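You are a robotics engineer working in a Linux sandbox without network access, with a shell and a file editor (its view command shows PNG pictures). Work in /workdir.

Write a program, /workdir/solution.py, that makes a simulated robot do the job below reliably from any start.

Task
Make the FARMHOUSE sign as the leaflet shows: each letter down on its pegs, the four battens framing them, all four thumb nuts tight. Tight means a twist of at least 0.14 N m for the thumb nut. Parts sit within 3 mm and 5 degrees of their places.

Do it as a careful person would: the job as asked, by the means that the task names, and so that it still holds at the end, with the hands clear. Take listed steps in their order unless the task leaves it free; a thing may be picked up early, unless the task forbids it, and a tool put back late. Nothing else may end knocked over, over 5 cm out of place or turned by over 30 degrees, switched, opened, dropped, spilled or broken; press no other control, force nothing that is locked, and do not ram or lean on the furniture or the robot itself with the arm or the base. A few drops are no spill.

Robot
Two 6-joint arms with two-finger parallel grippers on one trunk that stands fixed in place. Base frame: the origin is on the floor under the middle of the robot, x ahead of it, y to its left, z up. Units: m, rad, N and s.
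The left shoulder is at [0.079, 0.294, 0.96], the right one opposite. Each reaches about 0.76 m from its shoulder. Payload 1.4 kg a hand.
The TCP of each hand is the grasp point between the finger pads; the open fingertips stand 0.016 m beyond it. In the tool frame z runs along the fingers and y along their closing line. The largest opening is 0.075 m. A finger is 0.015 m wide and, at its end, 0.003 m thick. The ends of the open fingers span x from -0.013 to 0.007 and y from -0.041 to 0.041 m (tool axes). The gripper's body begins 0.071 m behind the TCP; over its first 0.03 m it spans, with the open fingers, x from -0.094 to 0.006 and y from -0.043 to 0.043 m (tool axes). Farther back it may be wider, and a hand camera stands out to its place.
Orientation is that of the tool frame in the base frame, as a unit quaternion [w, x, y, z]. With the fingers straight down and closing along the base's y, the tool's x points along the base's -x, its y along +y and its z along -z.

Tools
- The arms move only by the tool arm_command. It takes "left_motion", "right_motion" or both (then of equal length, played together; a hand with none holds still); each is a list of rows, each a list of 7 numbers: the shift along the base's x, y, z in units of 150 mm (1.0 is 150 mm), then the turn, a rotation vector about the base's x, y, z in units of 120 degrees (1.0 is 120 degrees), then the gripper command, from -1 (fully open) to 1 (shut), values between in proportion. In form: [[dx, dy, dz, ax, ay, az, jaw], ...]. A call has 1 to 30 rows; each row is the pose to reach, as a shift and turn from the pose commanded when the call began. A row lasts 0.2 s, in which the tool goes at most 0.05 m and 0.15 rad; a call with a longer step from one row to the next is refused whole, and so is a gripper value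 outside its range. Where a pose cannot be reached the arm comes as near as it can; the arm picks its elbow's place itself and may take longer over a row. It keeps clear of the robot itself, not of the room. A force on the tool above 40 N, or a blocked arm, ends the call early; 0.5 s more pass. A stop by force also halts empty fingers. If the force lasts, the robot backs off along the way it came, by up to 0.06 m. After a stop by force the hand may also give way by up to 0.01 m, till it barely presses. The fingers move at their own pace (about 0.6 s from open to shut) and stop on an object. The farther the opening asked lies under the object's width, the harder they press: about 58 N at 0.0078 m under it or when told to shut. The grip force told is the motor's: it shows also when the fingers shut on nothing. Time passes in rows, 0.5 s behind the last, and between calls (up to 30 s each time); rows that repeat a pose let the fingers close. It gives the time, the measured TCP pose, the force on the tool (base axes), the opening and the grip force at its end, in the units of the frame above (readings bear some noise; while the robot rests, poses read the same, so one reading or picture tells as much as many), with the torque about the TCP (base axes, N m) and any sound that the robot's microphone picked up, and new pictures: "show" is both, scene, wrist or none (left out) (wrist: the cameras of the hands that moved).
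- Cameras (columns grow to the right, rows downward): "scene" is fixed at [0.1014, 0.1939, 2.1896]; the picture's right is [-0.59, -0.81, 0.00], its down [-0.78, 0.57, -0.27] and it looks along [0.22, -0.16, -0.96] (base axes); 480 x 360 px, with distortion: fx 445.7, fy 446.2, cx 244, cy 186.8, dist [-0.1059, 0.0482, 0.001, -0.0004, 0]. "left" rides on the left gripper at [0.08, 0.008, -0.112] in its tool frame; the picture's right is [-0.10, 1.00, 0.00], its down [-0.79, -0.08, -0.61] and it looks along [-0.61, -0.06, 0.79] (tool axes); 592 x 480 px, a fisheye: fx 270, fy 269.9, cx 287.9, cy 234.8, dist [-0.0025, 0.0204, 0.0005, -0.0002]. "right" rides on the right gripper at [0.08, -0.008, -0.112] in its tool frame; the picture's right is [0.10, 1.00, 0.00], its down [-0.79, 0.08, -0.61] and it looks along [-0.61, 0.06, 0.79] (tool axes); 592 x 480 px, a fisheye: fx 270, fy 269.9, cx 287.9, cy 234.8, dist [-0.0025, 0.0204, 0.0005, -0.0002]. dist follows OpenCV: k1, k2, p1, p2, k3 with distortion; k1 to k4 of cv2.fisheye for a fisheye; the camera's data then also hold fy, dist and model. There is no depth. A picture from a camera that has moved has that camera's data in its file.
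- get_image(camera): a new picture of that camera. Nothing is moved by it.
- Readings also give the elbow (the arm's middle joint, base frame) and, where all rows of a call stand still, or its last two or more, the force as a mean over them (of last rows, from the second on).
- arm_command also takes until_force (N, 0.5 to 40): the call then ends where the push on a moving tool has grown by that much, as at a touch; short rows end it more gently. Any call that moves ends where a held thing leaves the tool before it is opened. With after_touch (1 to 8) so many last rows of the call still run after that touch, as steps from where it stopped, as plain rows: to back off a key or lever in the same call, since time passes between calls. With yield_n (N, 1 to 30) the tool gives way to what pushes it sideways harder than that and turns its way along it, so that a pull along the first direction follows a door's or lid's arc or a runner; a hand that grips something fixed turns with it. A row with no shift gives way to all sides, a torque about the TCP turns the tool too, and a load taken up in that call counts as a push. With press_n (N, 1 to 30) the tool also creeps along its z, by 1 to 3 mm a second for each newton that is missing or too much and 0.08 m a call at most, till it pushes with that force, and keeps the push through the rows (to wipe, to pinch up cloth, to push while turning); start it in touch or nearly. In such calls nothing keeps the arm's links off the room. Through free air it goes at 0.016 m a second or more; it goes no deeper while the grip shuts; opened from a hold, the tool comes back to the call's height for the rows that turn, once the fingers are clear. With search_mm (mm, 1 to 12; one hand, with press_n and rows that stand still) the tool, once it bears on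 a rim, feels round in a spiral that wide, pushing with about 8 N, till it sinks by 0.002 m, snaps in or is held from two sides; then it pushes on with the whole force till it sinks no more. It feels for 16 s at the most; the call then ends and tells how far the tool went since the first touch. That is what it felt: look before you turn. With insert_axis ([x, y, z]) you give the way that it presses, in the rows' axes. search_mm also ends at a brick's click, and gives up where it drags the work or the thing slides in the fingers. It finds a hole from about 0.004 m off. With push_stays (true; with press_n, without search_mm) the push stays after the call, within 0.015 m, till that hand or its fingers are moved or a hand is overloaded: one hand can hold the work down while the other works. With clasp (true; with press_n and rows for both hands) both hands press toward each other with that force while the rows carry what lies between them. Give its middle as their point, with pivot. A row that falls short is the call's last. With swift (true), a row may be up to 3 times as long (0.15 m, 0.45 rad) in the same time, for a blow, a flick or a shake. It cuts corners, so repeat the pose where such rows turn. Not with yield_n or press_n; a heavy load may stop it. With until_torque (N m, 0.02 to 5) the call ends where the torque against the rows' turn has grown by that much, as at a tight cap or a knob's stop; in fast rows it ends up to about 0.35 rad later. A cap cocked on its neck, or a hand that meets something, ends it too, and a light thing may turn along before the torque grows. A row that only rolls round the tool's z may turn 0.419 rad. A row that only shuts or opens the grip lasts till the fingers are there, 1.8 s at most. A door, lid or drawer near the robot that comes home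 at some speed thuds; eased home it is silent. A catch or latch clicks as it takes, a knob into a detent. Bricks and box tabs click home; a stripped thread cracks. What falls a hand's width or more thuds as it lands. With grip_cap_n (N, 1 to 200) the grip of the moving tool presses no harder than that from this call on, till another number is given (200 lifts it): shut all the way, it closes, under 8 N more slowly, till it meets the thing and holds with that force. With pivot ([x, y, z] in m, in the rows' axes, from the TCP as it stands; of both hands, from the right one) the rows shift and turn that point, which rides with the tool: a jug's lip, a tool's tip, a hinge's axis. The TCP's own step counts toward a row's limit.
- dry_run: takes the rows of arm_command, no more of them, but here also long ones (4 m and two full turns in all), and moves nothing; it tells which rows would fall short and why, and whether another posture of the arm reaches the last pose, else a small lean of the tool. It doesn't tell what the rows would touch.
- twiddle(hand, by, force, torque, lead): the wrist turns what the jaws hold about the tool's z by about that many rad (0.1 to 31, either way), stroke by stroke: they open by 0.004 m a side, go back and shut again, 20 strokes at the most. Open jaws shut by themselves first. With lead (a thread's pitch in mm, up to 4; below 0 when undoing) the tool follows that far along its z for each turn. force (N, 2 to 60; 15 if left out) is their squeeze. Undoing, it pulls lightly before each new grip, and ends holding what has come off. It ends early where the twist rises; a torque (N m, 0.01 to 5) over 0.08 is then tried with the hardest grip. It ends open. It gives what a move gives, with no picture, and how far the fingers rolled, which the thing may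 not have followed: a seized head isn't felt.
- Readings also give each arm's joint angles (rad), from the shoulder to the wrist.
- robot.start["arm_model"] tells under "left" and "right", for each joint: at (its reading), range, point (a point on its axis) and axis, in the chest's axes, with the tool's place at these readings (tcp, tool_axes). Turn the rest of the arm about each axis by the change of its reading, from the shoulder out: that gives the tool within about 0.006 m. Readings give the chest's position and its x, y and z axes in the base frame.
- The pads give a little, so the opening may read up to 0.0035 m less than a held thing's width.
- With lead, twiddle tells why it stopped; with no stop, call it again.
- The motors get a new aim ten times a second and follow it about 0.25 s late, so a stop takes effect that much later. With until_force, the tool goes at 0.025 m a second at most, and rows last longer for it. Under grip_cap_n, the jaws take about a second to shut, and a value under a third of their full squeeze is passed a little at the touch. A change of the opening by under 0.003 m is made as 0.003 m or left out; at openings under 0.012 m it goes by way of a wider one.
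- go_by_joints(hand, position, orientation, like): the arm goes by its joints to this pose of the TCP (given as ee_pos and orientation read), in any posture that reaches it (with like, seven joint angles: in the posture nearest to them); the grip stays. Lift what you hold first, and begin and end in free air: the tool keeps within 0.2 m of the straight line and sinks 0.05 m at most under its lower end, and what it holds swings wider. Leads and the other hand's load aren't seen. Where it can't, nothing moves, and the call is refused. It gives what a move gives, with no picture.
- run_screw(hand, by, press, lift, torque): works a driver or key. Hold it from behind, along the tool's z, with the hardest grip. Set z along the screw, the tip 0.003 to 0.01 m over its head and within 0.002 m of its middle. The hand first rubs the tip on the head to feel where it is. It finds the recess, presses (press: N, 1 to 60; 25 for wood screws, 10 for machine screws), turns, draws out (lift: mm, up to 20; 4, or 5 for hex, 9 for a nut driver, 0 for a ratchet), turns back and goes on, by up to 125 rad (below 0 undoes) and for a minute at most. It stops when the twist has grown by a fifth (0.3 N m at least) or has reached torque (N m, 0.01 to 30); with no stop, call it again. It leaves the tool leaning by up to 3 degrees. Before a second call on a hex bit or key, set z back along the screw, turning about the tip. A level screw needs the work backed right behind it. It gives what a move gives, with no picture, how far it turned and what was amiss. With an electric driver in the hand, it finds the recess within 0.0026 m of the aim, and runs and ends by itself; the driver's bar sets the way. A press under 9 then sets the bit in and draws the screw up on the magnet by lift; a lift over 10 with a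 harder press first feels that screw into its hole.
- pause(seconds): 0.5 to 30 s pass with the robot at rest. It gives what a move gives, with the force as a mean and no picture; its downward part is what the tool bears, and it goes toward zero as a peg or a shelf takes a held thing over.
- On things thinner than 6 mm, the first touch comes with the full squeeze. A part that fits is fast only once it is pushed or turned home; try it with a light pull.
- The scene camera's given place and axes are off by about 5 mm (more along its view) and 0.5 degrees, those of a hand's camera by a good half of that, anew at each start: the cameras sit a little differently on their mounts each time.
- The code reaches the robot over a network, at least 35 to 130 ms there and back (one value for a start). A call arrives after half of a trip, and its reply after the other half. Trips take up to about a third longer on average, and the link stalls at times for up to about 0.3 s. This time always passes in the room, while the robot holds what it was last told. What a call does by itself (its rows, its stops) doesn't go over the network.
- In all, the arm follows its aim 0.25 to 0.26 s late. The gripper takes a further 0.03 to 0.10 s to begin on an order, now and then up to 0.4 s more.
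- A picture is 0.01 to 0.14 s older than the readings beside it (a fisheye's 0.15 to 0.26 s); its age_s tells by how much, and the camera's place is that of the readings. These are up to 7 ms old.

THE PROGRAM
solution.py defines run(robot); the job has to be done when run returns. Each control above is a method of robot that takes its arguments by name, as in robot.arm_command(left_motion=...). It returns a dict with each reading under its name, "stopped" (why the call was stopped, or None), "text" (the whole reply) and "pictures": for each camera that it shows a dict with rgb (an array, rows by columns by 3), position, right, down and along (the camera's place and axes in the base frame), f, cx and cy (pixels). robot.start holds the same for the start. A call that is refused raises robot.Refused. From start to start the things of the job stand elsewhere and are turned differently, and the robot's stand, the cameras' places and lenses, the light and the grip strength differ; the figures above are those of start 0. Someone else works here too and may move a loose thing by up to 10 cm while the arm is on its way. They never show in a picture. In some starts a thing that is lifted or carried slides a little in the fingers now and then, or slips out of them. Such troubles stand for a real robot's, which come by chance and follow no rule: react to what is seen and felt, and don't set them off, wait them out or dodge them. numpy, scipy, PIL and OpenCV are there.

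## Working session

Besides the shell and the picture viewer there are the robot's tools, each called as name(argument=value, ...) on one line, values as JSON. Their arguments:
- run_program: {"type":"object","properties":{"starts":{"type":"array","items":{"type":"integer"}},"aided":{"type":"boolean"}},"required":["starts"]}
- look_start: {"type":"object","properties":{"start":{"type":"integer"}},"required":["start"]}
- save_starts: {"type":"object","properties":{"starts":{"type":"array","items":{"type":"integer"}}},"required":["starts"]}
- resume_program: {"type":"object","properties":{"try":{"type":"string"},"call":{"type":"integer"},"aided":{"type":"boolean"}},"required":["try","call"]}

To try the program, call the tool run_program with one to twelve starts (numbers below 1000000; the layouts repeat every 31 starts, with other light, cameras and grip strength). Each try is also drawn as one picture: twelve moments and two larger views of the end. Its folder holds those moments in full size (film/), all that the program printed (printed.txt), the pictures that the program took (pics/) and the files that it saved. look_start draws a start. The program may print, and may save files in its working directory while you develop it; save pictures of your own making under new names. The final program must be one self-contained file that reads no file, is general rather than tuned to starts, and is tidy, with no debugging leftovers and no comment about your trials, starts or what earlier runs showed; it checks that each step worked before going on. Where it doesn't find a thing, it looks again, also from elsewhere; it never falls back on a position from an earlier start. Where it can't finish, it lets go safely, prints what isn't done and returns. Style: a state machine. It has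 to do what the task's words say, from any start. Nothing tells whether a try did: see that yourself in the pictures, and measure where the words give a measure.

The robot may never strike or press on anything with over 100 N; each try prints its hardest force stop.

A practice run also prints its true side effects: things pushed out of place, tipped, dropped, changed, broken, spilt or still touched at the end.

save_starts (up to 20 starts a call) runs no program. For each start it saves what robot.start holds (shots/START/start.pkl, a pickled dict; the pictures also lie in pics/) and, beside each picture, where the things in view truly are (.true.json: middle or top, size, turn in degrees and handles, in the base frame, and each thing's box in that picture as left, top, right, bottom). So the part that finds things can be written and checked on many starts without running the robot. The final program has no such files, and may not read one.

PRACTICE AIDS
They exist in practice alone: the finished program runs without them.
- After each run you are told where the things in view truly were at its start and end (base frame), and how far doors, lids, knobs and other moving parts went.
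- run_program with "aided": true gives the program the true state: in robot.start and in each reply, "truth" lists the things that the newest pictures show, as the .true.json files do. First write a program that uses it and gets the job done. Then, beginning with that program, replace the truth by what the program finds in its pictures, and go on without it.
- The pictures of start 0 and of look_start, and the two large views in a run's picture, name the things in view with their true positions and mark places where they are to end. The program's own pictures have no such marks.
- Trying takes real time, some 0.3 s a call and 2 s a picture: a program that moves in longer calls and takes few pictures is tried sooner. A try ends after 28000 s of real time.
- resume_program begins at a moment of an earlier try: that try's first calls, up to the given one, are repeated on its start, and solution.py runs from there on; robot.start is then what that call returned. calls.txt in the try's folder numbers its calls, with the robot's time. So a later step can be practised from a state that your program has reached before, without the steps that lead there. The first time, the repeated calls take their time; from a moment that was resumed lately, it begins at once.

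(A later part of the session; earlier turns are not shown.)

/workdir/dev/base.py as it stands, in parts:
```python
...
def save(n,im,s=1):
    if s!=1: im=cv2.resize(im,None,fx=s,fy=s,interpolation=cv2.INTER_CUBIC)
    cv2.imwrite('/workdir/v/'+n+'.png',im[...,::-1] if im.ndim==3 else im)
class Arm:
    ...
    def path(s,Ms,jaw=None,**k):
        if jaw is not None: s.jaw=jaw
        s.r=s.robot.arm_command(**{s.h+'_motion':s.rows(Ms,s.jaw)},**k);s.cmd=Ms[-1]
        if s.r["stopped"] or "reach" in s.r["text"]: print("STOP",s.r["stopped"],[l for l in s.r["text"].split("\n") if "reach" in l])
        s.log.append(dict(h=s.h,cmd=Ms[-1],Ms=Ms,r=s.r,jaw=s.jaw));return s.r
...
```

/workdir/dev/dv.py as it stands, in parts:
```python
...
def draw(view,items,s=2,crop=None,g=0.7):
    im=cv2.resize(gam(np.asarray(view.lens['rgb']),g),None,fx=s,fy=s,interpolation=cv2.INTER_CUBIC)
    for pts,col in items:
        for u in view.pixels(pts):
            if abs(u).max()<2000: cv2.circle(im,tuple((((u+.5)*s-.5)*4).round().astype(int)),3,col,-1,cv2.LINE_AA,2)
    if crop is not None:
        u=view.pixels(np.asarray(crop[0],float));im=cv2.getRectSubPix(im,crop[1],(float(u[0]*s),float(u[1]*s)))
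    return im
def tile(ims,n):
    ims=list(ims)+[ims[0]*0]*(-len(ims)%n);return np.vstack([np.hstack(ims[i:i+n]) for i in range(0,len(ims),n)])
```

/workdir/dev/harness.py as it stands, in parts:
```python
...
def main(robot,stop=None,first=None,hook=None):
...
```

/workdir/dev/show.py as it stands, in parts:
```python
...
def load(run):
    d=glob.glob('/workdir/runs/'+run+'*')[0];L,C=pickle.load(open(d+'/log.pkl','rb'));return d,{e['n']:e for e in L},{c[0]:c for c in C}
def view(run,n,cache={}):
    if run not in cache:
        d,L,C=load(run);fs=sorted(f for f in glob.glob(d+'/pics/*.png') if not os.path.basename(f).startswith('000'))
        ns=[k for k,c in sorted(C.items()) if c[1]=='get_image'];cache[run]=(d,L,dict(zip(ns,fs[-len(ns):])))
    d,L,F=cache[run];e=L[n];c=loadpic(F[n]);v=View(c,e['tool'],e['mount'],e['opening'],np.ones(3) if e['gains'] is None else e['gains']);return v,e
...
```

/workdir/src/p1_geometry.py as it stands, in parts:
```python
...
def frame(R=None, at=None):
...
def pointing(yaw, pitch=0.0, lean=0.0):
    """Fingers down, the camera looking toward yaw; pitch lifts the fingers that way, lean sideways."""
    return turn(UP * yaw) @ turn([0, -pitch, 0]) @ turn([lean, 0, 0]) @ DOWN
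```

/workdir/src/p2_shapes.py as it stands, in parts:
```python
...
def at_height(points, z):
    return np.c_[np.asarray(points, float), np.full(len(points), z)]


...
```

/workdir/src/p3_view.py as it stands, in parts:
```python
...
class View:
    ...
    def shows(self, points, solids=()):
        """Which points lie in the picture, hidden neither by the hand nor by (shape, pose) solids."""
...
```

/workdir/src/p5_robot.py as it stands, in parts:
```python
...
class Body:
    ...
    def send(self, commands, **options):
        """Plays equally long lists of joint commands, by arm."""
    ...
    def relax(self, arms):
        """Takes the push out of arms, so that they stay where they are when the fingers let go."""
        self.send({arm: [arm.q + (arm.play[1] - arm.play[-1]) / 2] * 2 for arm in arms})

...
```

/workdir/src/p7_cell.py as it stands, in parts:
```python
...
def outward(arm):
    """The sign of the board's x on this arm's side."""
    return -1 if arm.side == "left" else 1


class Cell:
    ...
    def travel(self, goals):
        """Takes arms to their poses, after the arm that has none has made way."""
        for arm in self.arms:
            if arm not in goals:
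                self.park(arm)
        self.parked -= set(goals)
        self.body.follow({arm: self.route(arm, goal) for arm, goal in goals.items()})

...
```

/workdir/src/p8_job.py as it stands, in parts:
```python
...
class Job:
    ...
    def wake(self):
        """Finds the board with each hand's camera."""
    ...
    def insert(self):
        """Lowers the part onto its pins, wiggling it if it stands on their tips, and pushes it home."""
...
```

```bash
cd /workdir; cat src/p7*.py src/p8*.py
```

```text
# ---------------------------------------------------------------- looking and moving over the table

IN_HAND = np.array([3 * MM, 3 * MM, 3 * MM, 0.1, 0.1, 0.1])
SURVEY = [(0.1, -0.125), (0.28, -0.125), (0.41, -0.06), (0.41, 0.08), (0.36, 0.22), (0.17, 0.15), (0.2, 0.28),
          (0.5, 0.18), (0.5, -0.1), (0.0, 0.0), (0.2, 0.0)]


def outward(arm):
    """The sign of the board's x on this arm's side."""
    return -1 if arm.side == "left" else 1


class Cell:
    """The robot at its table: pictures tied to the board, and moves that keep clear of things."""

    def __init__(self, robot):
        self.body = Body(robot)
        self.calibration = self.body.calibration
        self.arms = list(self.body.arms.values())
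        self.table = Table()
        self.planner = Planner(self.table, self.arms)
        self.parked = set()
        self.load, self.held = None, {}

    def see(self, arm, learn=True):
        """A picture, with its tool's pose fitted to the board where that is in sight."""
        view = self.body.look(arm)
        doubt = self.calibration.doubt(arm.side, arm.q, arm.way)
        if np.trace(doubt[3:, 3:]) > 0.03 ** 2:
            view.tool = self.calibration.board @ arm.tool
            board = find_board(view, self.calibration.state[2])
            view.tool = arm.tool if board is None else inverse(board) @ view.tool
            doubt = doubt if board is None else 100 * MODEL_DOUBT
        if arm in self.held:
            self.load.pose = view.tool @ self.held[arm]
        fit = fit_board(view, 4 * doubt, (8, 5, 3, 2, 2), self.table.solids(), self.table.landmarks())
        view.tied = fit.share > 0.6 and fit.count > 80
        if view.tied:
            view.tool = fit.pose
            if learn:
                self.calibration.update(arm.side, arm.q, arm.way, fit.pose, fit.information)
            if arm.gains is None:
                arm.gains = colour_gains(view)
        view.to_arm = inverse(view.tool) @ arm.tool
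        return view

    def measure(self, view, part, pose, spread=None):
        """Fits a part near a pose; gives None if it is not there."""
        shape, others = part.shape, self.table.solids(but=part)
        if shape is NUT:
            fit = view.fit(nut_edges, pose, [0.01, 0.01, 0.004, 0.01, 0.01, 0.01], (6, 4, 3, 2, 2), others)
        elif spread is None:
            rough = fit_lying(view, shape, pose, others)
            if rough.share < 0.5:
                return None
            fit = view.fit(shape.close_edges, pose, LYING, (3, 2, 2), others, start=rough.pose)
        else:
            fit = view.fit(shape.close_edges, pose, spread, (7, 4, 2, 2), others)
        return fit if fit.share > 0.75 and fit.count > 25 else None

    def check_neighbours(self, view, part):
        """Measures the loose parts in sight near a part again, and forgets those that are gone."""
        for other in self.table.parts:
            if other is part or other.pose is None or other.place is not None or other.shape in (LONG, NUT):
                continue
            if norm(other.pose[:3, 3] - part.pose[:3, 3]) < 0.1:
                shown = view.visible_edges(other.shape.edges, other.pose, self.table.solids(but=other))
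                if len(shown) > (0.8 if other.shape.kind == "letter" else 0.4) * len(other.shape.edges):
                    fit = self.measure(view, other, other.pose)
                    if fit:
                        other.pose = fit.pose

    def outline(self, arm):
        """Points of the hand and of what it holds, in the tool's frame."""
        points = hand_points(arm.opening)
        if arm not in self.held:
            return points
        rim = edges_along(at_height(self.load.shape.loops[0], -self.load.shape.height / MM / 2), TIN, 6.0, 0.0)
        return np.vstack([points, apply(self.held[arm], rim[:, :3])])

    def route(self, arm, goal):
        """True joint angles that lead up, across and down to a pose."""
        points, solids = self.outline(arm), self.table.solids(but=self.load) + PINS
        for height in (28 * MM, 42 * MM, 60 * MM) if arm in self.held else (60 * MM,):
            def raised(tool):
                return shift(z=max(height - apply(tool, points)[:, 2].min(), 0)) @ tool

            start, end = arm.joints_for(raised(arm.tool)), arm.joints_for(raised(goal))
            tools = [raised(arm.tool_at(joints)) for joints in np.linspace(start, end, 40)]
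            if min(gap_to(solids, apply(tool, points)) for tool in tools) > 10 * MM:
                break
        steps = np.array([six(inverse(A) @ B) for A, B in zip(tools, tools[1:])])
        rows = np.r_[0, np.cumsum(np.maximum(norm(steps[:, :3], axis=1) / 0.038, norm(steps[:, 3:], axis=1) / 0.118))]
        picks = np.interp(np.linspace(0, rows[-1], int(rows[-1]) + 2), rows, np.arange(40))
        across = [arm.joints_for(between(tools[min(int(i), 38)], tools[min(int(i), 38) + 1], i - min(int(i), 38)))
                  for i in picks]
        return arm.line(arm.tool, tools[0], 0.025) + across + across[-1:] + arm.line(tools[-1], goal, 0.025)

    def travel(self, goals):
        """Takes arms to their poses, after the arm that has none has made way."""
        for arm in self.arms:
            if arm not in goals:
                self.park(arm)
        self.parked -= set(goals)
        self.body.follow({arm: self.route(arm, goal) for arm, goal in goals.items()})

    def park(self, arm):
        if arm not in self.parked:
            rest = inverse(self.calibration.board) @ frame(pointing(0), (0.33, -0.41 * outward(arm), 0.94))
            self.body.follow({arm: self.route(arm, rest)})
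            self.parked.add(arm)

    def look_at(self, arm, spot, distance, yaw=None):
        tool = self.planner.viewpoint(arm, np.asarray(spot), distance, yaw)
        if tool is None:
            return None
        self.travel({arm: tool})
        return self.see(arm)
# ---------------------------------------------------------------- the job

ENGAGE = {"letter": PEG_HEIGHT, "short batten": STUD_HEIGHT, "long batten": STUD_HEIGHT - LONG.height / 2}
MOST_FAILURES = 8


class Job:
    """The state machine: each state is a method that returns the next one."""

    def __init__(self, robot):
        self.robot = robot
        self.cell = Cell(robot)
        self.body, self.table, self.planner = self.cell.body, self.cell.table, self.cell.planner
        self.plan = None
        self.attempts = 0
        self.troubles = 0

    def run(self, state):
        while state:
            try:
                state = state()
            except (Trouble, self.robot.Refused) as trouble:
                print(f"{state.__name__}: {trouble}")
                self.troubles += 1
                state = self.recover if self.troubles < 60 else None

    def wake(self):
        """Finds the board with each hand's camera."""
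        for arm in self.cell.arms:
            self.body.take_command(arm)
            for x, y in ((0.33, 0.15), (0.4, 0.1), (0.28, 0.1)):
                if self.cell.see(arm).tied:
                    break
                self.cell.travel({arm: inverse(self.cell.calibration.board)
                                  @ frame(pointing(0), (x, -y * outward(arm), 0.97))})
            else:
                print("The board is not in sight.")
                return self.finish
        return self.calibrate

    def calibrate(self):
        """Looks at the board in several postures, which tells how far each arm's readings are off."""
        for arm in self.cell.arms:
            side = outward(arm)
            for x, distance, yaw in ((0.18, 0.28, 0), (0.2, 0.22, 55), (0.12, 0.2, -30), (0.18, 0.2, 90)):
                self.cell.look_at(arm, (side * x, -0.01, 0), distance, (90 + side * yaw) * DEG)
        return self.survey

    def survey(self):
        """Looks over the table until no part is missing."""
        for spots in (SURVEY[:6], SURVEY[6:]):
            for arm in self.cell.arms[::-1]:
                for x, y in spots:
                    spot = (outward(arm) * x, y, MAT_Z)
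                    view = self.table.missing() and self.cell.look_at(arm, spot, 0.22)
                    if view:
                        self.table.search(view, spot, 0.14)
        return self.choose

    def seek(self):
        """Looks for the missing parts where they were last seen, then everywhere."""
        for part in self.table.missing():
            for distance, yaw in ((0.26, None), (0.22, 30 * DEG), (0.22, 150 * DEG)):
                if part.pose is None and part.last_seen is not None:
                    spot = np.r_[part.last_seen[:2], MAT_Z]
                    arm = min(self.cell.arms, key=lambda arm: -outward(arm) * spot[0])
                    view = self.cell.look_at(arm, spot, distance, yaw)
                    for floor in (MAT_Z, 8 * MM):
                        if view and part.pose is None:
                            self.table.search(view, spot, 0.15, floor)
            part.last_seen = None
        return self.survey if any(part.pose is None for part in self.table.open_parts()) else self.choose

    def choose(self):
        """Picks the next part of the present step and plans its way."""
        parts = self.table.open_parts()
        if not parts or max(part.failures for part in parts) > MOST_FAILURES or parts[0].shape is NUT:
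            return self.finish
        known = [part for part in parts if part.pose is not None]
        if len(known) < len(parts):
            for part in parts:
                part.failures += 2 * (part.pose is None)
            return self.seek
        known.sort(key=lambda part: part.pose[1, 3] if part.shape is LONG else PLACES[part.shape][0][0, 3] % 1
                   if PLACES[part.shape][0][0, 3] >= 0 else 1 - PLACES[part.shape][0][0, 3])
        for part in known:
            self.plan = self.planner.direct(part, part.pose)
            if self.plan and self.plan.cost < 2:
                return self.approach
        self.plan = min(filter(None, map(self.planner.plan, known)), key=lambda plan: plan.cost, default=None)
        return self.approach if self.plan else self.finish

    def approach(self):
        """Brings the open hands over the part and measures it from there."""
        part, holds = self.plan.part, self.plan.holds
        planned = part.pose
        self.cell.travel({arm: planned @ shift(z=HOVER) @ hold.coming for arm, hold in holds.items()})
        self.body.jaws({arm: hold.opening for arm, hold in holds.items()})
        for height in (12 * MM, 0):
            goals = {}
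            for arm, hold in holds.items():
                view = self.cell.see(arm)
                fit = self.cell.measure(view, part, part.pose)
                if not fit:
                    part.forget()
                    raise Trouble(f"the {part.shape.name} is not where it was")
                part.pose = fit.pose
                if height:
                    self.cell.check_neighbours(view, part)
                change = six(inverse(planned @ hold.coming) @ part.pose @ hold.coming)
                if norm(change[:3]) > 12 * MM or norm(change[3:]) > 10 * DEG:
                    raise Trouble(f"the {part.shape.name} lies otherwise than planned")
                goals[arm] = part.pose @ shift(z=height + 7 * MM * bool(height)) @ hold.coming @ view.to_arm
            self.body.move(goals, 0.007)
        return self.grip

    def grip(self):
        """Shuts the fingers, lifts the part a little and measures how it sits in them."""
        part, holds = self.plan.part, self.plan.holds
        self.body.jaws(dict.fromkeys(holds, 0.0))
        if any(abs(arm.opening - hold.width) > 8 * MM for arm, hold in holds.items()):
            raise Trouble(f"the fingers missed the {part.shape.name}")
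        self.cell.load = part
        self.cell.held = {arm: inverse(hold.tool) for arm, hold in holds.items()}
        self.body.move({arm: shift(z=25 * MM) @ arm.tool for arm in holds}, 0.01, free=False)
        for arm in holds:
            self.measure_load(arm)
        self.attempts = 0
        return self.carry

    def measure_load(self, arm):
        """A picture, and in it the pose of the part that the arm holds."""
        cell, part = self.cell, self.cell.load
        view = cell.see(arm, learn=len(cell.held) == 1)
        pose = view.tool @ cell.held[arm]
        fit = cell.measure(view, part, pose, IN_HAND) or cell.measure(view, part, pose)
        if not fit:
            raise Trouble(f"the {part.shape.name} does not show in the fingers")
        part.pose, cell.held[arm] = fit.pose, inverse(view.tool) @ fit.pose
        return view

    def carry(self):
        """Takes the part over its goal."""
        plan, held = self.plan, self.cell.held
        height = 10 * MM + (0 if plan.place is None else ENGAGE[plan.part.shape.kind])
        goals = {arm: shift(z=height) @ plan.goal @ inverse(held[arm]) for arm in held}
        if len(held) == 1:
            self.cell.travel(goals)
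        else:
            rise = STUD_HEIGHT + 10 * MM + LONG.height / 2
            self.body.move({arm: shift(z=rise - (arm.tool @ held[arm] @ shift(inverse(held[arm])[0, 3]))[2, 3]) @ arm.tool
                            for arm in held}, 0.01, free=False)
            self.body.move({arm: shift(z=rise - height - plan.goal[2, 3]) @ goal for arm, goal in goals.items()}, 0.015, free=False)
        return self.lay_down if plan.place is None else self.align

    def lay_down(self):
        """Sets the part down at its stop on the mat."""
        held = self.cell.held
        for height in (6 * MM, 0):
            views = {arm: self.measure_load(arm) for arm in held}
            self.body.move({arm: shift(z=height) @ self.plan.goal @ inverse(held[arm]) @ views[arm].to_arm
                            for arm in held}, 0.005, free=False)
        return self.release

    def holes_of(self, arm):
        """The lower ends of the holes that this arm has to mind, in the part's frame."""
        shape = self.cell.load.shape
        holes = at_height(shape.holes, 0 if shape is LONG else -shape.height / 2)
        return holes[apply(self.cell.held[arm], holes)[:, :2].__abs__().max(1) < 0.15]

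    def align(self):
        """Steers the holes over their pegs or studs, just above the tips."""
        held = self.cell.held
        aim = shift(z=ENGAGE[self.plan.part.shape.kind] + 4 * MM) @ self.plan.goal
        for step in range(8):
            self.aims, worst = {}, 0.0
            for arm in held:
                view, holes = self.measure_load(arm), self.holes_of(arm)
                errors = apply(view.tool @ held[arm], holes) - apply(aim, holes)
                worst = max(worst, norm(errors * [1, 1, 0.4], axis=1).max())
                self.aims[arm] = aim @ inverse(held[arm]) @ view.to_arm
            if worst < (1.2 + 0.2 * step) * MM:
                return self.insert
            self.body.move(self.aims, 0.002, free=len(held) == 1)
        raise Trouble("the holes do not come over their pins")

    def insert(self):
        """Lowers the part onto its pins, wiggling it if it stands on their tips, and pushes it home."""
        def below(depth):
            return {arm: shift(z=-depth) @ aim for arm, aim in self.aims.items()}

        def entered():
            return all(arm.tool[2, 3] < aim[2, 3] for arm, aim in below(7 * MM).items())

        self.body.move(below(12 * MM), 0.002, free=False)
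        for radius in (2.5 * MM, 4.5 * MM):
            if not entered():
                circle = [shift(radius * np.cos(angle), radius * np.sin(angle)) for angle in np.arange(13) * 45 * DEG]
                self.body.follow({arm: [arm.joints_for(step @ aim) for step in circle + [np.eye(4)]]
                                  for arm, aim in below(12 * MM).items()}, free=False)
        if not entered():
            self.attempts += 1
            self.body.move(below(-3 * MM), 0.005, free=False)
            if self.attempts > 4:
                raise Trouble(f"the {self.plan.part.shape.name} does not go onto its pins")
            return self.align
        self.body.move(below(ENGAGE[self.plan.part.shape.kind] + 4 * MM), 0.004, push=-5 * UP)
        return self.release

    def release(self):
        """Lets go and draws the hands up."""
        cell, arms = self.cell, list(self.cell.held)
        self.body.relax(arms)
        self.body.jaws({arm: min(arm.opening + 8 * MM, FULL_OPENING) for arm in arms})
        cell.load.pose = self.plan.goal
        cell.load, cell.held = None, {}
        self.body.move({arm: shift(z=HOVER) @ arm.tool for arm in arms}, 0.01)
        return self.check

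    def check(self):
        """Measures where the part has come to lie."""
        part, goal, seated = self.plan.part, self.plan.goal, True
        for arm in self.plan.holds:
            view = self.cell.see(arm)
            fit = self.cell.measure(view, part, goal)
            if not fit:
                part.forget()
                raise Trouble(f"the {part.shape.name} does not show where it was put")
            part.pose = fit.pose
            holes = at_height(part.shape.holes, 0)
            holes = holes[norm(apply(goal, holes) - view.tool[:3, 3], axis=1) < 0.2]
            seated &= norm(apply(fit.pose, holes) - apply(goal, holes), axis=1).max(initial=0) < 2.5 * MM
        if self.plan.place is not None:
            if not seated:
                raise Trouble(f"the {part.shape.name} is not down on its place")
            part.pose, part.place = goal, self.plan.place
        return self.choose

    def recover(self):
        """Puts down what is held and frees the hands."""
        cell = self.cell
        if self.plan:
            self.plan.part.failures += 1
        if cell.held and min(arm.opening for arm in cell.held) > 8 * MM:
            return self.finish
        if cell.load:
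            cell.load.forget()
        cell.load, cell.held = None, {}
        for arm in cell.arms:
            if arm not in cell.parked:
                if arm.jaw > 0.9:
                    self.body.jaws({arm: min(arm.opening + 10 * MM, FULL_OPENING)})
                self.body.move({arm: shift(z=HOVER) @ arm.tool})
        return self.choose

    def finish(self):
        """Clears the hands and tells what is not done."""
        for arm in self.cell.arms:
            self.cell.park(arm)
        left = [part.shape.name for part in self.table.parts if part.place is None]
        print("Not done: " + ", ".join(left) if left else "The sign is finished.")
        return None


def run(robot):
    job = Job(robot)
    job.run(job.wake)
```

```bash
cd /workdir; cat dev/harness.py dev/rec.py dev/ed.py dev/sm.py dev/show.py dev/dv.py dev/pl1.py; ls runs | tail -30
```

```text
"""dev wrapper: logs, checkpoints, resume"""
import sys,os,io,traceback,copyreg
import dv
from dv import *
from rec import Rec
class Pk(pickle.Pickler):
    def persistent_id(s,o):
        if isinstance(o,Rec): return 'robot'
        if isinstance(o,Shape): return 'shape:'+o.name
        if isinstance(o,np.ndarray) and o.shape==(4,4):
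            for sh,ps in PLACES.items():
                for i,p in enumerate(ps):
                    if p is o: return 'place:%s:%d'%(sh.name,i)
SH={s.name:s for s in list(PLACES)+[BOARD,MAT,PIN,STUD]}
def dumps(o): f=io.BytesIO();Pk(f).dump(o);return f.getvalue()
def loads(b,robot=None):
    class Un(pickle.Unpickler):
        def persistent_load(s,i):
            if i=='robot': return robot
            a=i.split(':');return SH[a[1]] if a[0]=='shape' else PLACES[SH[a[1]]][int(a[2])]
    return Un(io.BytesIO(b)).load()
LOG=[];ST=['',None]
def note(*a):
    open('trace.txt','a').write(' '.join(str(x) for x in a)+'\n')
def mm(v,d=1): return '('+','.join('%.*f'%(d,x*1000) for x in np.ravel(v))+')'
def install(R):
    see0=Cell.see;meas0=Cell.measure;fb0=dv.fit_board;last={}
    def fb(*a,**k): last['f']=fb0(*a,**k);return last['f']
    dv.fit_board=fb
    def see(s,arm,*a,**k):
        before=arm.tool;v=see0(s,arm,*a,**k);f=last['f'];v.n=R.n
        LOG.append(dict(n=R.n,state=ST[0],side=arm.side,tool=v.tool,model=before,mount=arm.mount,gains=arm.gains,opening=arm.opening,q=arm.q,cmd=arm.command,board=s.calibration.board,tied=v.tied,fits=[],solids=[(a.name,b) for a,b in s.table.solids()]))
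        note('  see',R.n,arm.side[0],'%.2f/%d'%(f.share,f.count),mm(f.pose[:3,3]-before[:3,3]),'o%.1f'%(arm.opening*1e3));return v
    def meas(s,view,part,pose,*a,**k):
        f=meas0(s,view,part,pose,*a,**k);LOG[-1]['fits'].append((part.shape.name,pose,f and f.pose));j=ST[1]
        if j.plan and part is j.plan.part:
            if f is None: note('    fit',part.shape.name,'none')
            else:
                ref=j.plan.goal if ST[0] in('align','check','insert','lay_down') else pose
                h=at_height(part.shape.holes,-part.shape.height/2);h=h[norm(apply(ref,h)-view.tool[:3,3],axis=1)<.25]
                note('    fit',part.shape.name,'%.2f/%d'%(f.share,f.count),*[mm(x) for x in apply(f.pose,h)-apply(ref,h)],'tilt%.1f'%(tilt_of(f.pose)/DEG))
        return f
    fo0=Body.follow
    def fo(s,paths,*a,**k):
        try: fo0(s,paths,*a,**k)
        finally:
            if ST[0] in('insert','lay_down','screw','seat','tighten'): note('    move',R.n,*[mm(arm.tool[:3,3]-arm.tool_at(p[-1])[:3,3])+' F'+str(R.last[arm.side+'_force']) for arm,p in paths.items()])
    Body.follow=fo
    Cell.see=see;Cell.measure=meas
def find_checkpoint(robot):
    t=robot.start['t']
    for f in sorted(glob.glob('/workdir/runs/*/ck.pkl'))[::-1]:
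        try: C=pickle.load(open(f,'rb'))
        except Exception: continue
        for n,(tt,q,state,b) in sorted(C.items())[::-1]:
            if abs(tt-t)<1e-3 and np.allclose(q,robot.start['left_joint angles']+robot.start['right_joint angles'],atol=2e-3): return n,state,b
def main(robot,stop=None,first=None,hook=None):
    R=Rec(robot);R.last=robot.start;install(R);CK={}
    if robot.start['t']>0:
        n,name,b=find_checkpoint(robot);job=loads(b,R);R.n=n;state=getattr(job,first or name);print('resumed',n,name)
    else: job=Job(R);state=job.wake
    ST[1]=job;t0=time.time();dv.print=lambda *a:note('PRINT',*a)
    def wrapstate(name):
        f=getattr(Job,name)
        def g(s):
            ST[0]=name;r=R.last;CK[R.n]=(r['t'],list(r['left_joint angles'])+list(r['right_joint angles']),name,dumps(s))
            pl=s.plan;extra=''
            if name=='approach': extra='%s %s cost%.1f at%s yaw%.0f tilt%.0f '%(pl.part.shape.name,'stop' if pl.place is None else '',pl.cost,mm(pl.part.pose[:3,3],0),yaw_of(pl.part.pose)/DEG,tilt_of(pl.part.pose)/DEG)+' '.join('%s w%.0f o%.0f p%.0f l%.0f'%(a.side,h.width*1e3,h.opening*1e3,np.arcsin(h.tool[2,0])/-DEG,h.lean/DEG) for a,h in pl.holds.items())
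            note(name,R.n,'t%.0f'%r['t'],'rt%.0f'%(time.time()-t0),extra)
            if name=='choose': flush()
            if stop and stop(s,name): return None
            try: return f(s)
            except Exception as e: note('!!',type(e).__name__,e,R.n);raise
        g.__name__=name;setattr(Job,name,g)
    def flush():
        pickle.dump(CK,open('ck.pkl','wb'));pickle.dump((LOG,R.calls),open('log.pkl','wb'))
    for name in dv.STATES if hasattr(dv,'STATES') else [k for k,f in vars(Job).items() if callable(f) and f.__code__.co_argcount==1 and not k.startswith('_') and 'return self.' in (__import__('inspect').getsource(f)) or k=='finish']: wrapstate(name)
    try:
        if hook: hook(job,R)
        else: job.run(getattr(job,state.__name__))
    finally:
        r=R.last;CK[R.n]=(r['t'],list(r['left_joint angles'])+list(r['right_joint angles']),'choose',dumps(job));flush()
        note('end',R.n,'board',job.cell.calibration.state[:4])
import pickle,numpy as np
class Rec:
    """wraps the robot and keeps the replies"""
    def __init__(s,robot): s._r=robot;s.start=robot.start;s.Refused=robot.Refused;s.calls=[];s.n=0
    def __getattr__(s,name):
        f=getattr(s._r,name)
        def g(**k):
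            s.n+=1;r=f(**k);s.last=r if 'left_joint angles' in r and 't' in r else s.last
            s.calls.append((s.n,name,k,{a:b for a,b in r.items() if a!='pictures'}))
            for c in r.get('pictures',{}).values(): c['call']=s.n
            return r
        return g
def sub(p,*pairs):
    import glob
    p=glob.glob('/workdir/src/'+p+'*')[0];s=open(p).read()
    for a,b in zip(pairs[::2],pairs[1::2]):
        if isinstance(a,tuple):
            assert s.count(a[0])==1,(p,a,s.count(a[0]));i=s.index(a[0]);j=s.index(a[1],i) if a[1] else len(s);s=s[:i]+b+s[j:]
        else:
            assert s.count(a)==1,(p,a,s.count(a));s=s.replace(a,b)
    open(p,'w').write(s)
import sys,glob,re
for f in sorted(glob.glob('/workdir/runs/'+sys.argv[1]+'*/trace.txt')):
    print('==',f.split('/')[3]);line='';st=''
    for l in open(f):
        w=l.split()
        if l.startswith('approach'):
            if line: print(line)
            line=' '.join(w[1:2]+w[4:])+' |' if '-v' in sys.argv else w[1]+' '+l[l.index(w[3])+len(w[3]):l.index('cost')].strip()+' |';st=''
        elif l.startswith('!!'): line+=' ['+' '.join(w[1:])+']'
        elif l.startswith('PRINT'): 
            if ':' not in w[1]: line+=' <'+' '.join(w[1:])[:80]+'>'
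        elif not l.startswith(' '):
            st=w[0]
            if st not in('grip','carry','release','check','choose'): line+=' '+st+(w[1] if st in('seek','survey','end') else '')
            if st=='finish': line+=' '+w[2]+' '+w[3]
        elif w[0]=='see' and st in('align',): line+='.'
        elif w[0]=='move' and st=='insert': line+='+'
    print(line)
from dv import *
from harness import SH,mm
def load(run):
    d=glob.glob('/workdir/runs/'+run+'*')[0];L,C=pickle.load(open(d+'/log.pkl','rb'));return d,{e['n']:e for e in L},{c[0]:c for c in C}
def view(run,n,cache={}):
    if run not in cache:
        d,L,C=load(run);fs=sorted(f for f in glob.glob(d+'/pics/*.png') if not os.path.basename(f).startswith('000'))
        ns=[k for k,c in sorted(C.items()) if c[1]=='get_image'];cache[run]=(d,L,dict(zip(ns,fs[-len(ns):])))
    d,L,F=cache[run];e=L[n];c=loadpic(F[n]);v=View(c,e['tool'],e['mount'],e['opening'],np.ones(3) if e['gains'] is None else e['gains']);return v,e
import os
def overlay(run,n,s=3,size=(480,400),at=(0,0,0.0),dots=True,g=0.7):
    v,e=view(run,n);it=[]
    for name,p0,p in e['fits'][-1:] if dots==1 else e['fits'] if dots else []:
        sh=SH[name];P=p if p is not None else p0
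        ed=v.visible_edges(nut_edges(apply(inverse(P),v.eye)) if sh is NUT else sh.edges,P);it.append((apply(P,ed[:,:3]),(0,255,0) if p is not None else (255,0,0)))
    im=draw(v,it,s,(apply(v.tool,np.array(at)),size) if size else None,g);cv2.putText(im,str(n),(5,20),0,.7,(255,255,0),2);return im
if __name__=='__main__':
    ims=[];s=3;size=(480,400);dots=1;run=None;at=(0,0,0.);cols=4;g=.7
    for a in sys.argv[1:]:
        if '=' in a: exec(a)
        elif '_' in a: run=a
        else: ims.append(overlay(run,int(a),s,size,at,dots,g))
    save('o',tile(ims,min(cols,len(ims))))
import glob,pickle,json,sys,time
for _f in sorted(glob.glob('/workdir/src/p[0-9]*.py')): exec(compile(open(_f).read(),_f,'exec'))
from base import save,gam,loadpic,truth,campose
np.set_printoptions(precision=4,suppress=True,linewidth=170)
def draw(view,items,s=2,crop=None,g=0.7):
    im=cv2.resize(gam(np.asarray(view.lens['rgb']),g),None,fx=s,fy=s,interpolation=cv2.INTER_CUBIC)
    for pts,col in items:
        for u in view.pixels(pts):
            if abs(u).max()<2000: cv2.circle(im,tuple((((u+.5)*s-.5)*4).round().astype(int)),3,col,-1,cv2.LINE_AA,2)
    if crop is not None:
        u=view.pixels(np.asarray(crop[0],float));im=cv2.getRectSubPix(im,crop[1],(float(u[0]*s),float(u[1]*s)))
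    return im
def tile(ims,n):
    ims=list(ims)+[ims[0]*0]*(-len(ims)%n);return np.vstack([np.hstack(ims[i:i+n]) for i in range(0,len(ims),n)])
from lay import *
def fake(st):
    B,T=layout(st);cal=Calibration();cal.state[:4]=[*B[:3,3],yaw_of(B)]
    arms=[Arm(s,cal,{s+'_joint angles':[0,0,0,1.57,1.57,1.57,0],s+'_opening':.075}) for s in SIDES]
    tb=Table()
    for t in T:
        n=t['name'];sh=LETTERS[n[4].upper()] if 'letter' in n else SHORT if 'short' in n else LONG if 'long' in n else NUT if 'nut' in n else None
        if sh is None: continue
        M=inverse(B)@flat(*t['centre'],t['yaw']*DEG)
        if t['tilt']>3 and sh is not NUT:
            q=apply(inverse(MAT_PLACE),M[:3,3])[:2];o=np.abs(q)-MAT.outline.max(0);d=np.zeros(3);d[o.argmax()]=np.sign(q[o.argmax()])
            M[:3,:3]=turn(np.cross(UP,d)*t['tilt']*DEG)@M[:3,:3]
        ps=[p for p in tb.parts if p.shape is sh and p.pose is None]
        if ps and not any(p.pose is not None and p.covers(sh,M) for p in tb.parts): ps[0].pose=M;ps[0].merit=100
    return tb,arms,Planner(tb,arms)
def desc(pl):
    return '%s%s:%s%.1f'%(pl.part.shape.name[0] if pl.part.shape.kind=='letter' else pl.part.shape.name[:2],'' if pl.place is not None else '*',''.join(a.side[0]+('(%d)'%round(h.lean/DEG) if h.lean else '') for a,h in pl.holds.items()),pl.cost)
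if __name__=='__main__':
  for st in (map(int,sys.argv[1:]) if sys.argv[1:] else range(31)):
    tb,arms,P=fake(st);t0=time.time();o=[]
    for k in range(30):
        ps=[p for p in tb.open_parts() if p.pose is not None and p.shape is not NUT]
        if not ps:
            un=[p for p in tb.open_parts() if p.shape is not NUT]
            if not un: break
            for p in un: p.place=tb.free_places(p.shape)[0];p.pose=p.place;o.append('?'+p.shape.name[:2])
            continue
        ps.sort(key=lambda p:abs(PLACES[p.shape][0][0,3])+(p.pose[1,3] if p.shape is LONG else 0));pl=None
        for p in ps:
            pl=P.direct(p,p.pose)
            if pl and pl.cost<2.5: break
        else:
            pls=[x for x in(P.plan(p) for p in ps) if x];pl=min(pls,key=lambda x:x.cost,default=None)
        if pl is None: o.append('STUCK'+str([p.shape.name for p in ps]));break
        o.append(desc(pl));pl.part.pose=pl.goal;pl.part.place=pl.place
    print(st,*o,'%.0fs'%(time.time()-t0),flush=True)
002_start1
004_start0
005_start0
005_start3
006_start15
006_start17
006_start2
006_start24
007_start10
007_start14
007_start15
007_start18
007_start24
007_start25
008_start10
009_start0
010_start0
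010_start4
012_start0
012_start9
013_start9
014_start9
015_start0
015_start17
015_start5
```

```bash
cd /workdir/dev; tail -32 ../runs/015_start5/trace.txt; python3 show.py 015_start5 452 454 458 s=2 "size=(640,620)" "at=(0,0,-0.01)"
```

```text
  see 415 l 0.94/304 (0.6,0.7,-1.5) o65.3
  see 417 l 0.89/318 (-0.1,0.6,-0.5) o65.3
  see 419 l 0.95/39 (2.6,1.3,1.4) o65.3
  see 421 l 0.97/212 (2.1,-0.6,0.2) o65.3
  see 423 l 0.92/35 (0.0,0.5,0.3) o65.3
  see 425 l 0.97/479 (1.7,-0.4,1.1) o65.3
  see 428 r 1.00/25 (0.0,-0.2,-0.0) o53.1
  see 430 r 0.88/22 (0.1,-0.0,-0.1) o53.1
  see 432 r 0.99/145 (-1.2,0.3,-0.8) o53.1
  see 434 r 0.96/694 (-0.3,-0.9,0.1) o53.1
  see 436 r 0.98/327 (1.1,0.8,0.5) o53.1
  see 440 l 0.95/18 (-0.1,0.3,0.1) o65.3
  see 442 l 0.00/0 (0.0,0.0,-0.0) o65.3
  see 444 l 0.00/0 (0.0,0.0,-0.0) o65.3
  see 446 l 0.97/712 (0.3,-0.2,-1.0) o65.3
  see 448 l 0.97/626 (0.1,-1.1,0.5) o65.3
choose 448 t778 rt1502 
approach 448 t778 rt1502 short batten  cost0.7 at(-431,54,0) yaw1 tilt7 left w20 o36 p20 l0
  see 452 l 0.00/0 (-0.0,0.0,-0.0) o36.2
    fit short batten 0.93/148 (-1.5,2.6,-0.8) (-1.3,2.3,-2.3) tilt6.3
  see 454 l 0.00/0 (-0.0,0.0,-0.0) o36.2
    fit short batten 0.92/147 (0.7,0.7,-0.1) (0.7,0.8,-0.2) tilt6.2
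grip 455 t790 rt1518 
  see 458 l 0.00/0 (-0.0,0.0,-0.0) o19.1
    fit short batten none
    fit short batten none
!! Trouble the short batten does not show in the fingers 458
PRINT grip: the short batten does not show in the fingers
recover 458 t793 rt1525 
finish 458 t793 rt1525 
PRINT Not done: short batten, short batten, long batten, long batten, thumb nut, thumb nut, thumb nut, thumb nut
end 459 board [ 0.5124  0.0314  0.7513 -1.5373]
```

View /workdir/v/o.png

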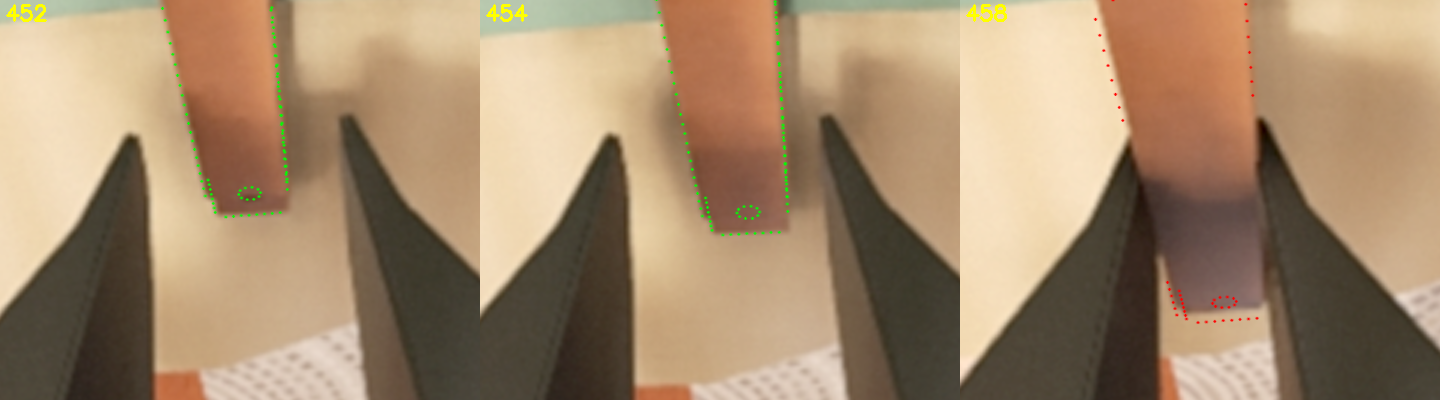

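```bash
cd /workdir/dev; python3 show.py 015_start5 454 458 s=1.5 size=None
```

```text
(no output)
```

View /workdir/v/o.png

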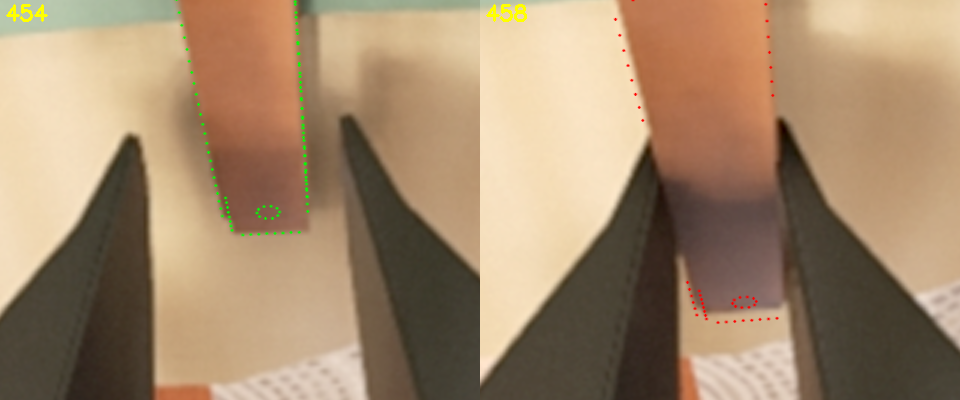

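```bash
cd /workdir/dev; python3 show.py s=1.5 size=None 015_start5 454 458
```

```text
(no output)
```

View /workdir/v/o.png

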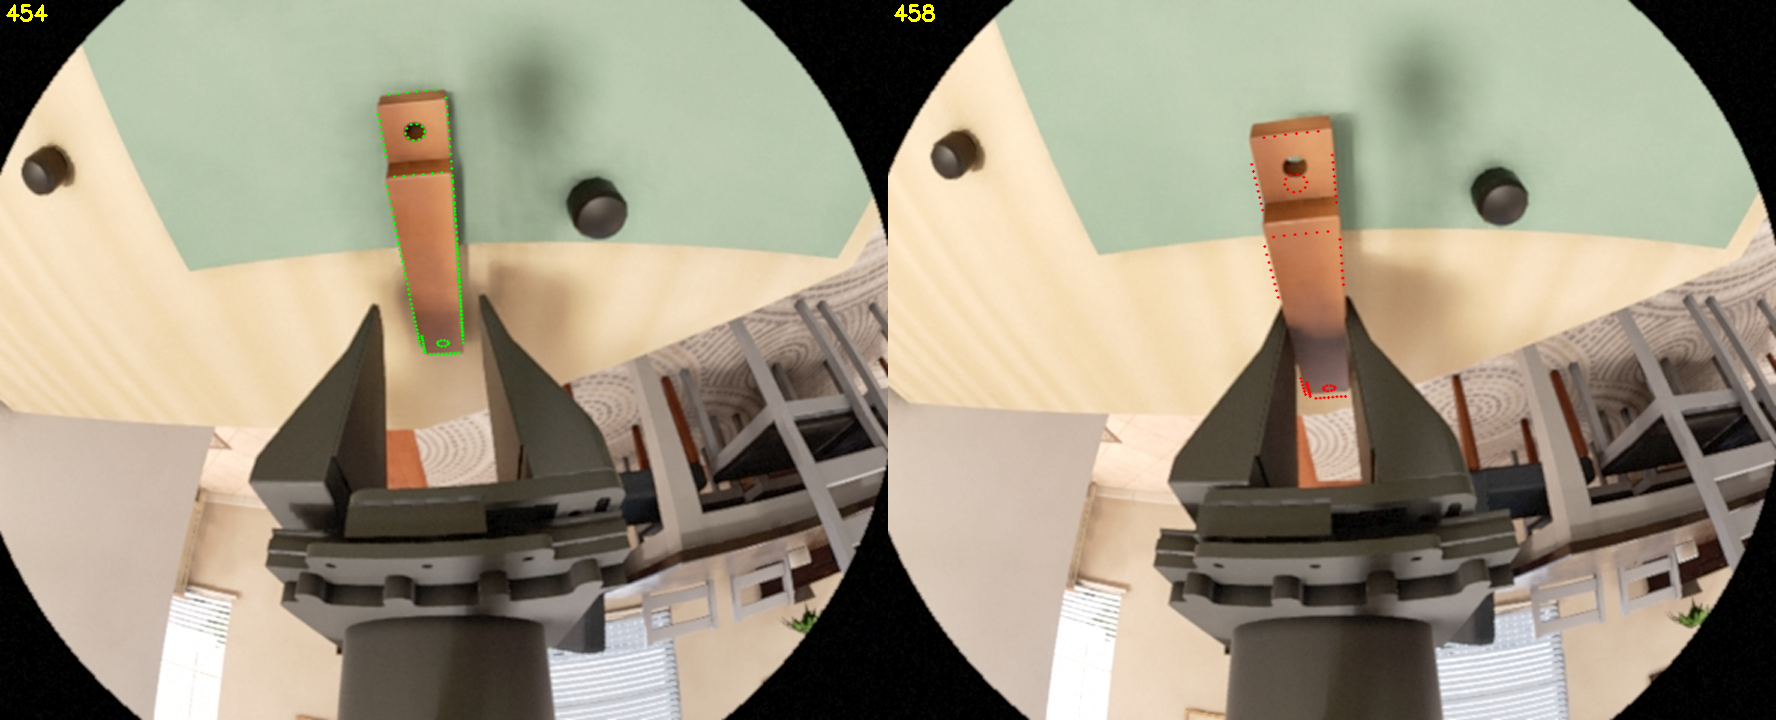

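```bash
cd /workdir/dev; cat > st.py <<'E'
from show import *
best=[]
for run in('015_start5','015_start0','015_start17'):
    d,L,C=load(run)
    for n,e in L.items():
        if not e['tied']: continue
        eye=(e['tool']@e['mount'])[:3,3]
        for s in STUDS:
            tip=s+UP*STUD_HEIGHT;dd=eye-tip;best.append((norm(dd)/max(norm(dd[:2])/norm(dd),.2),run,n,s))
best.sort(key=lambda b:b[0]);ims=[];seen=set()
for _,run,n,s in best:
    v,e=view(run,n)
    if not v.shows(np.array([s+UP*STUD_HEIGHT,s])).all() or (run,n//12) in seen: continue
    seen.add((run,n//12))
    ring=lambda z,r:s+at_height(arc(0,0,r,0,360,8),z)*MM
    ims.append(draw(v,[(np.vstack([ring(28,2.5),ring(0,2.5)]),(0,255,0))] if len(ims)%2 else [],6,(s+UP*.018,(380,420)),.7))
    if len(ims)==8: break
save('o',tile(ims,4))
E
python3 st.py
```

```text
(no output)
```

View /workdir/v/o.png

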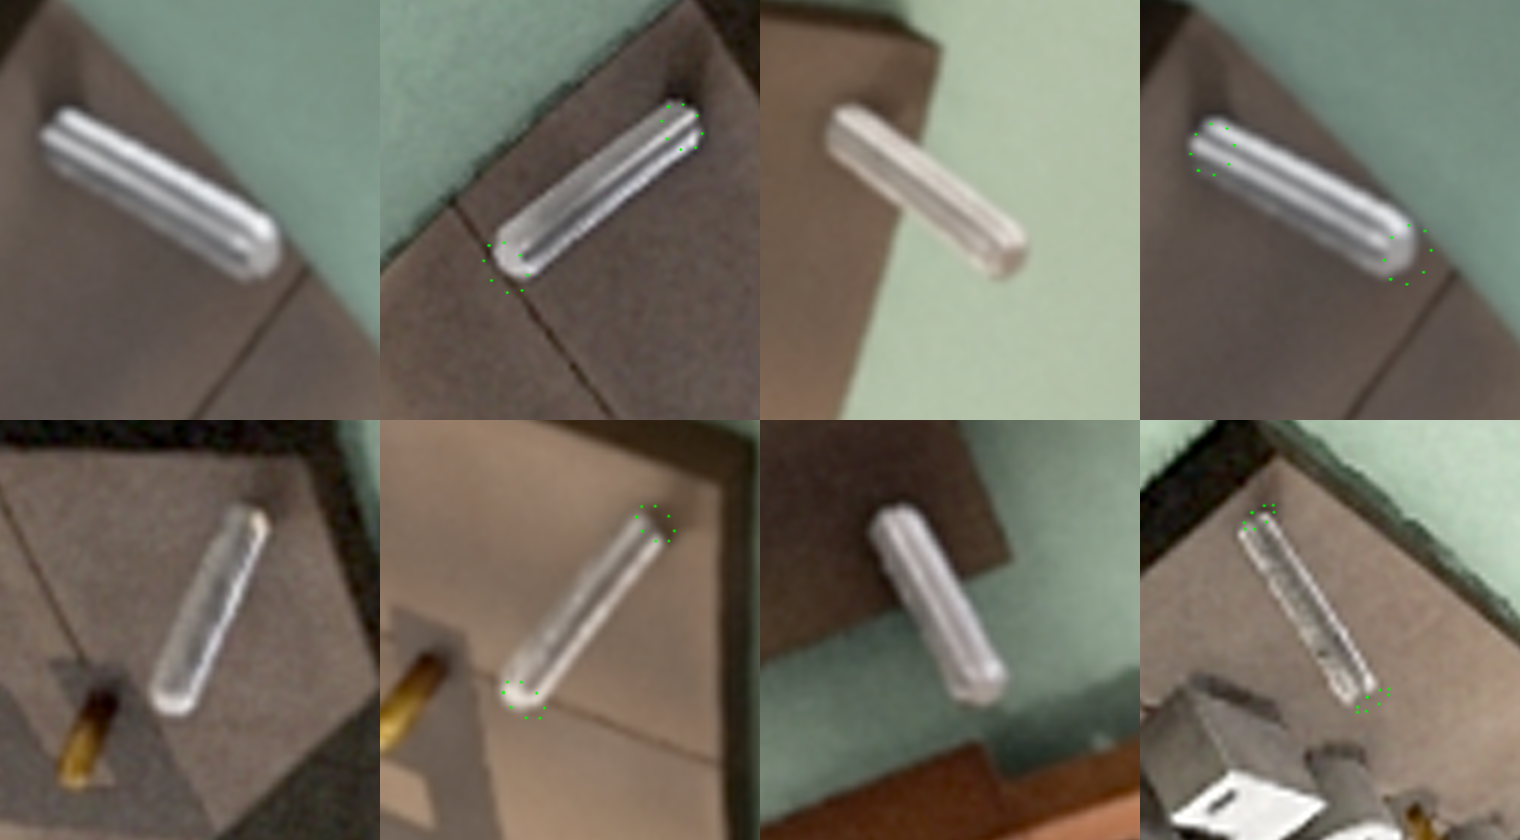

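```bash
cd /workdir; cat > solution.py <<'E'
import sys; sys.path.insert(0,'/workdir/dev')
import harness
from dv import *
def hook(job,R):
    job.wake();cell=job.cell;b=job.body;out={}
    goals={a:frame(pointing(90*DEG,10*DEG),(outward(a)*0.2,0.0 if a.side=='left' else 0.04,0.07)) for a in cell.arms}
    cell.travel(goals)
    def step(tag,d,n=2):
        b.send({a:[a.command+d]*n for a in cell.arms})
        out.setdefault(tag,[]).append([np.r_[a.command,a.q] for a in cell.arms])
    for i in range(10): step('still',0)
    for i in range(36): step('up',np.array([1,2,2,2,2,2])*1e-3*1.3)
    for i in range(44): step('down',-np.array([1,2,2,2,2,2])*1e-3*1.3)
    b.relax(cell.arms)
    for i in range(8): step('centre',0)
    pickle.dump(out,open('out.pkl','wb'))
def run(robot):
    harness.main(robot,hook=hook)
E
```

```text
(no output)
```

run_program(starts=[0])

```text
start 0: the program ran to its end; ended at 112 s after 106 calls; force stops 0; side effects: none; picture: runs/016_start0/film.png
truly, at the start (base frame, m): short batten middle [0.357, 0.276, 0.747], turned -176.0 degrees; tin f letter middle [0.359, 0.346, 0.747], turned -106.0 degrees; tin a letter middle [0.292, 0.166, 0.746], turned -94.0 degrees; long batten middle [0.574, -0.093, 0.747], turned -90.0 degrees; tin r letter middle [0.481, 0.33, 0.746], turned 19.0 degrees; tin h letter middle [0.258, -0.02, 0.746], turned -164.0 degrees; short batten middle [0.572, -0.472, 0.747], turned -47.0 degrees; tin o letter middle [0.302, -0.501, 0.746], turned -9.0 degrees; tin u letter middle [0.292, -0.415, 0.746], turned -93.0 degrees; long batten middle [0.524, -0.073, 0.747], turned -90.0 degrees; tin s letter middle [0.27, -0.183, 0.746], turned -122.0 degrees; tin e letter middle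 [0.274, -0.272, 0.746], turned 67.0 degrees; tin m letter middle [0.299, 0.089, 0.746], turned -152.0 degrees; thumb nut middle [0.585, 0.27, 0.747], turned 115.0 degrees; thumb nut middle [0.623, -0.237, 0.739], turned 11.0 degrees; thumb nut middle [0.596, 0.365, 0.739], turned -70.0 degrees
truly, at the end (base frame, m): short batten middle [0.357, 0.276, 0.747], turned -176.0 degrees; tin f letter middle [0.359, 0.346, 0.747], turned -106.0 degrees; tin a letter middle [0.292, 0.166, 0.746], turned -94.0 degrees; long batten middle [0.574, -0.093, 0.747], turned -90.0 degrees; tin r letter middle [0.481, 0.33, 0.746], turned 19.0 degrees; tin h letter middle [0.258, -0.02, 0.746], turned -164.0 degrees; short batten middle [0.572, -0.472, 0.747], turned -47.0 degrees; tin o letter middle [0.302, -0.501, 0.746], turned -9.0 degrees; tin u letter middle [0.292, -0.415, 0.746], turned -93.0 degrees; long batten middle [0.524, -0.073, 0.747], turned -90.0 degrees; tin s letter middle [0.27, -0.183, 0.746], turned -122.0 degrees; tin e letter middle [0.274, -0.272, 0.746], turned 67.0 degrees; tin m letter middle [0.299, 0.089, 0.746], turned -152.0 degrees; thumb nut middle [0.585, 0.27, 0.747], turned 115.0 degrees; thumb nut middle [0.623, -0.237, 0.739], turned 11.0 degrees; thumb nut middle [0.596, 0.365, 0.739], turned -70.0 degrees
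```

```bash
cd /workdir/dev; cat > e1.py <<'E'
from dv import *
o=pickle.load(open('../runs/016_start0/out.pkl','rb'));A=np.vstack([np.array(v) for v in o.values()])
ims=[]
for a in(0,1):
  for j in range(6):
    im=np.full((260,300,3),255,np.uint8);c=A[:,a,j]-A[0,a,j];q=A[:,a,6+j]-A[0,a,j]
    for y,col in((c,(0,0,255)),(q,(255,0,0))):
        for i,v in enumerate(y): cv2.circle(im,(i*3+3,int(190-v*1500)),1,col,-1)
    cv2.putText(im,'%s J%d'%('LR'[a],j+1),(5,20),0,.6,(0,0,0),1);ims.append(im)
save('o',tile(ims,6))
np.set_printoptions(precision=1)
for a in (0,1):
    print(((A[:10,a,6:]-A[0,a,6:])*1e3)[[1,3,6,9]]);print(((A[-9:,a,6:]-A[-9,a,6:])*1e3)[[1,3,8]])
    for s in (slice(34,46),slice(78,90)): L=(A[s,a,:6]-A[s,a,6:])*1e3;print('lead',L.mean(0),L.std(0),np.diff(A[s,a,6:],axis=0).std(0)*1e3)
E
python3 e1.py
```

```text
[[0. 0. 0. 0. 0. 0.]
 [0. 1. 2. 0. 0. 0.]
 [0. 1. 2. 0. 2. 0.]
 [0. 1. 4. 0. 2. 0.]]
[[0. 0. 0. 1. 4. 0.]
 [0. 0. 0. 1. 4. 0.]
 [0. 0. 0. 1. 4. 0.]]
lead [12.  30.5 18.1 34.4 30.3  5.6] [3.7 4.6 5.2 9.8 9.4 6.2] [0.8 2.2 1.7 1.4 1.2 3.3]
lead [ -6.8 -35.7 -16.  -22.2 -17.5 -14.4] [1.  1.7 4.3 1.9 1.7 2. ] [1.2 2.6 4.6 2.8 2.6 2.1]
[[0. 0. 2. 0. 0. 0.]
 [0. 0. 2. 0. 0. 0.]
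 [0. 2. 2. 0. 0. 0.]
 [0. 2. 4. 0. 0. 0.]]
[[2. 0. 2. 0. 2. 2.]
 [2. 0. 2. 0. 2. 2.]
 [2. 0. 2. 0. 2. 2.]]
lead [ 7.2 23.2  9.2 21.9 20.5 14.6] [1.4 2.3 2.2 2.3 1.3 1.8] [1.9 2.8 3.3 2.9 1.2 2.7]
lead [ -6.5 -34.5 -15.4 -24.5 -20.5 -16.1] [1.8 1.5 1.7 3.1 2.3 2.7] [1.7 1.8 2.7 2.4 2.2 3.2]
```

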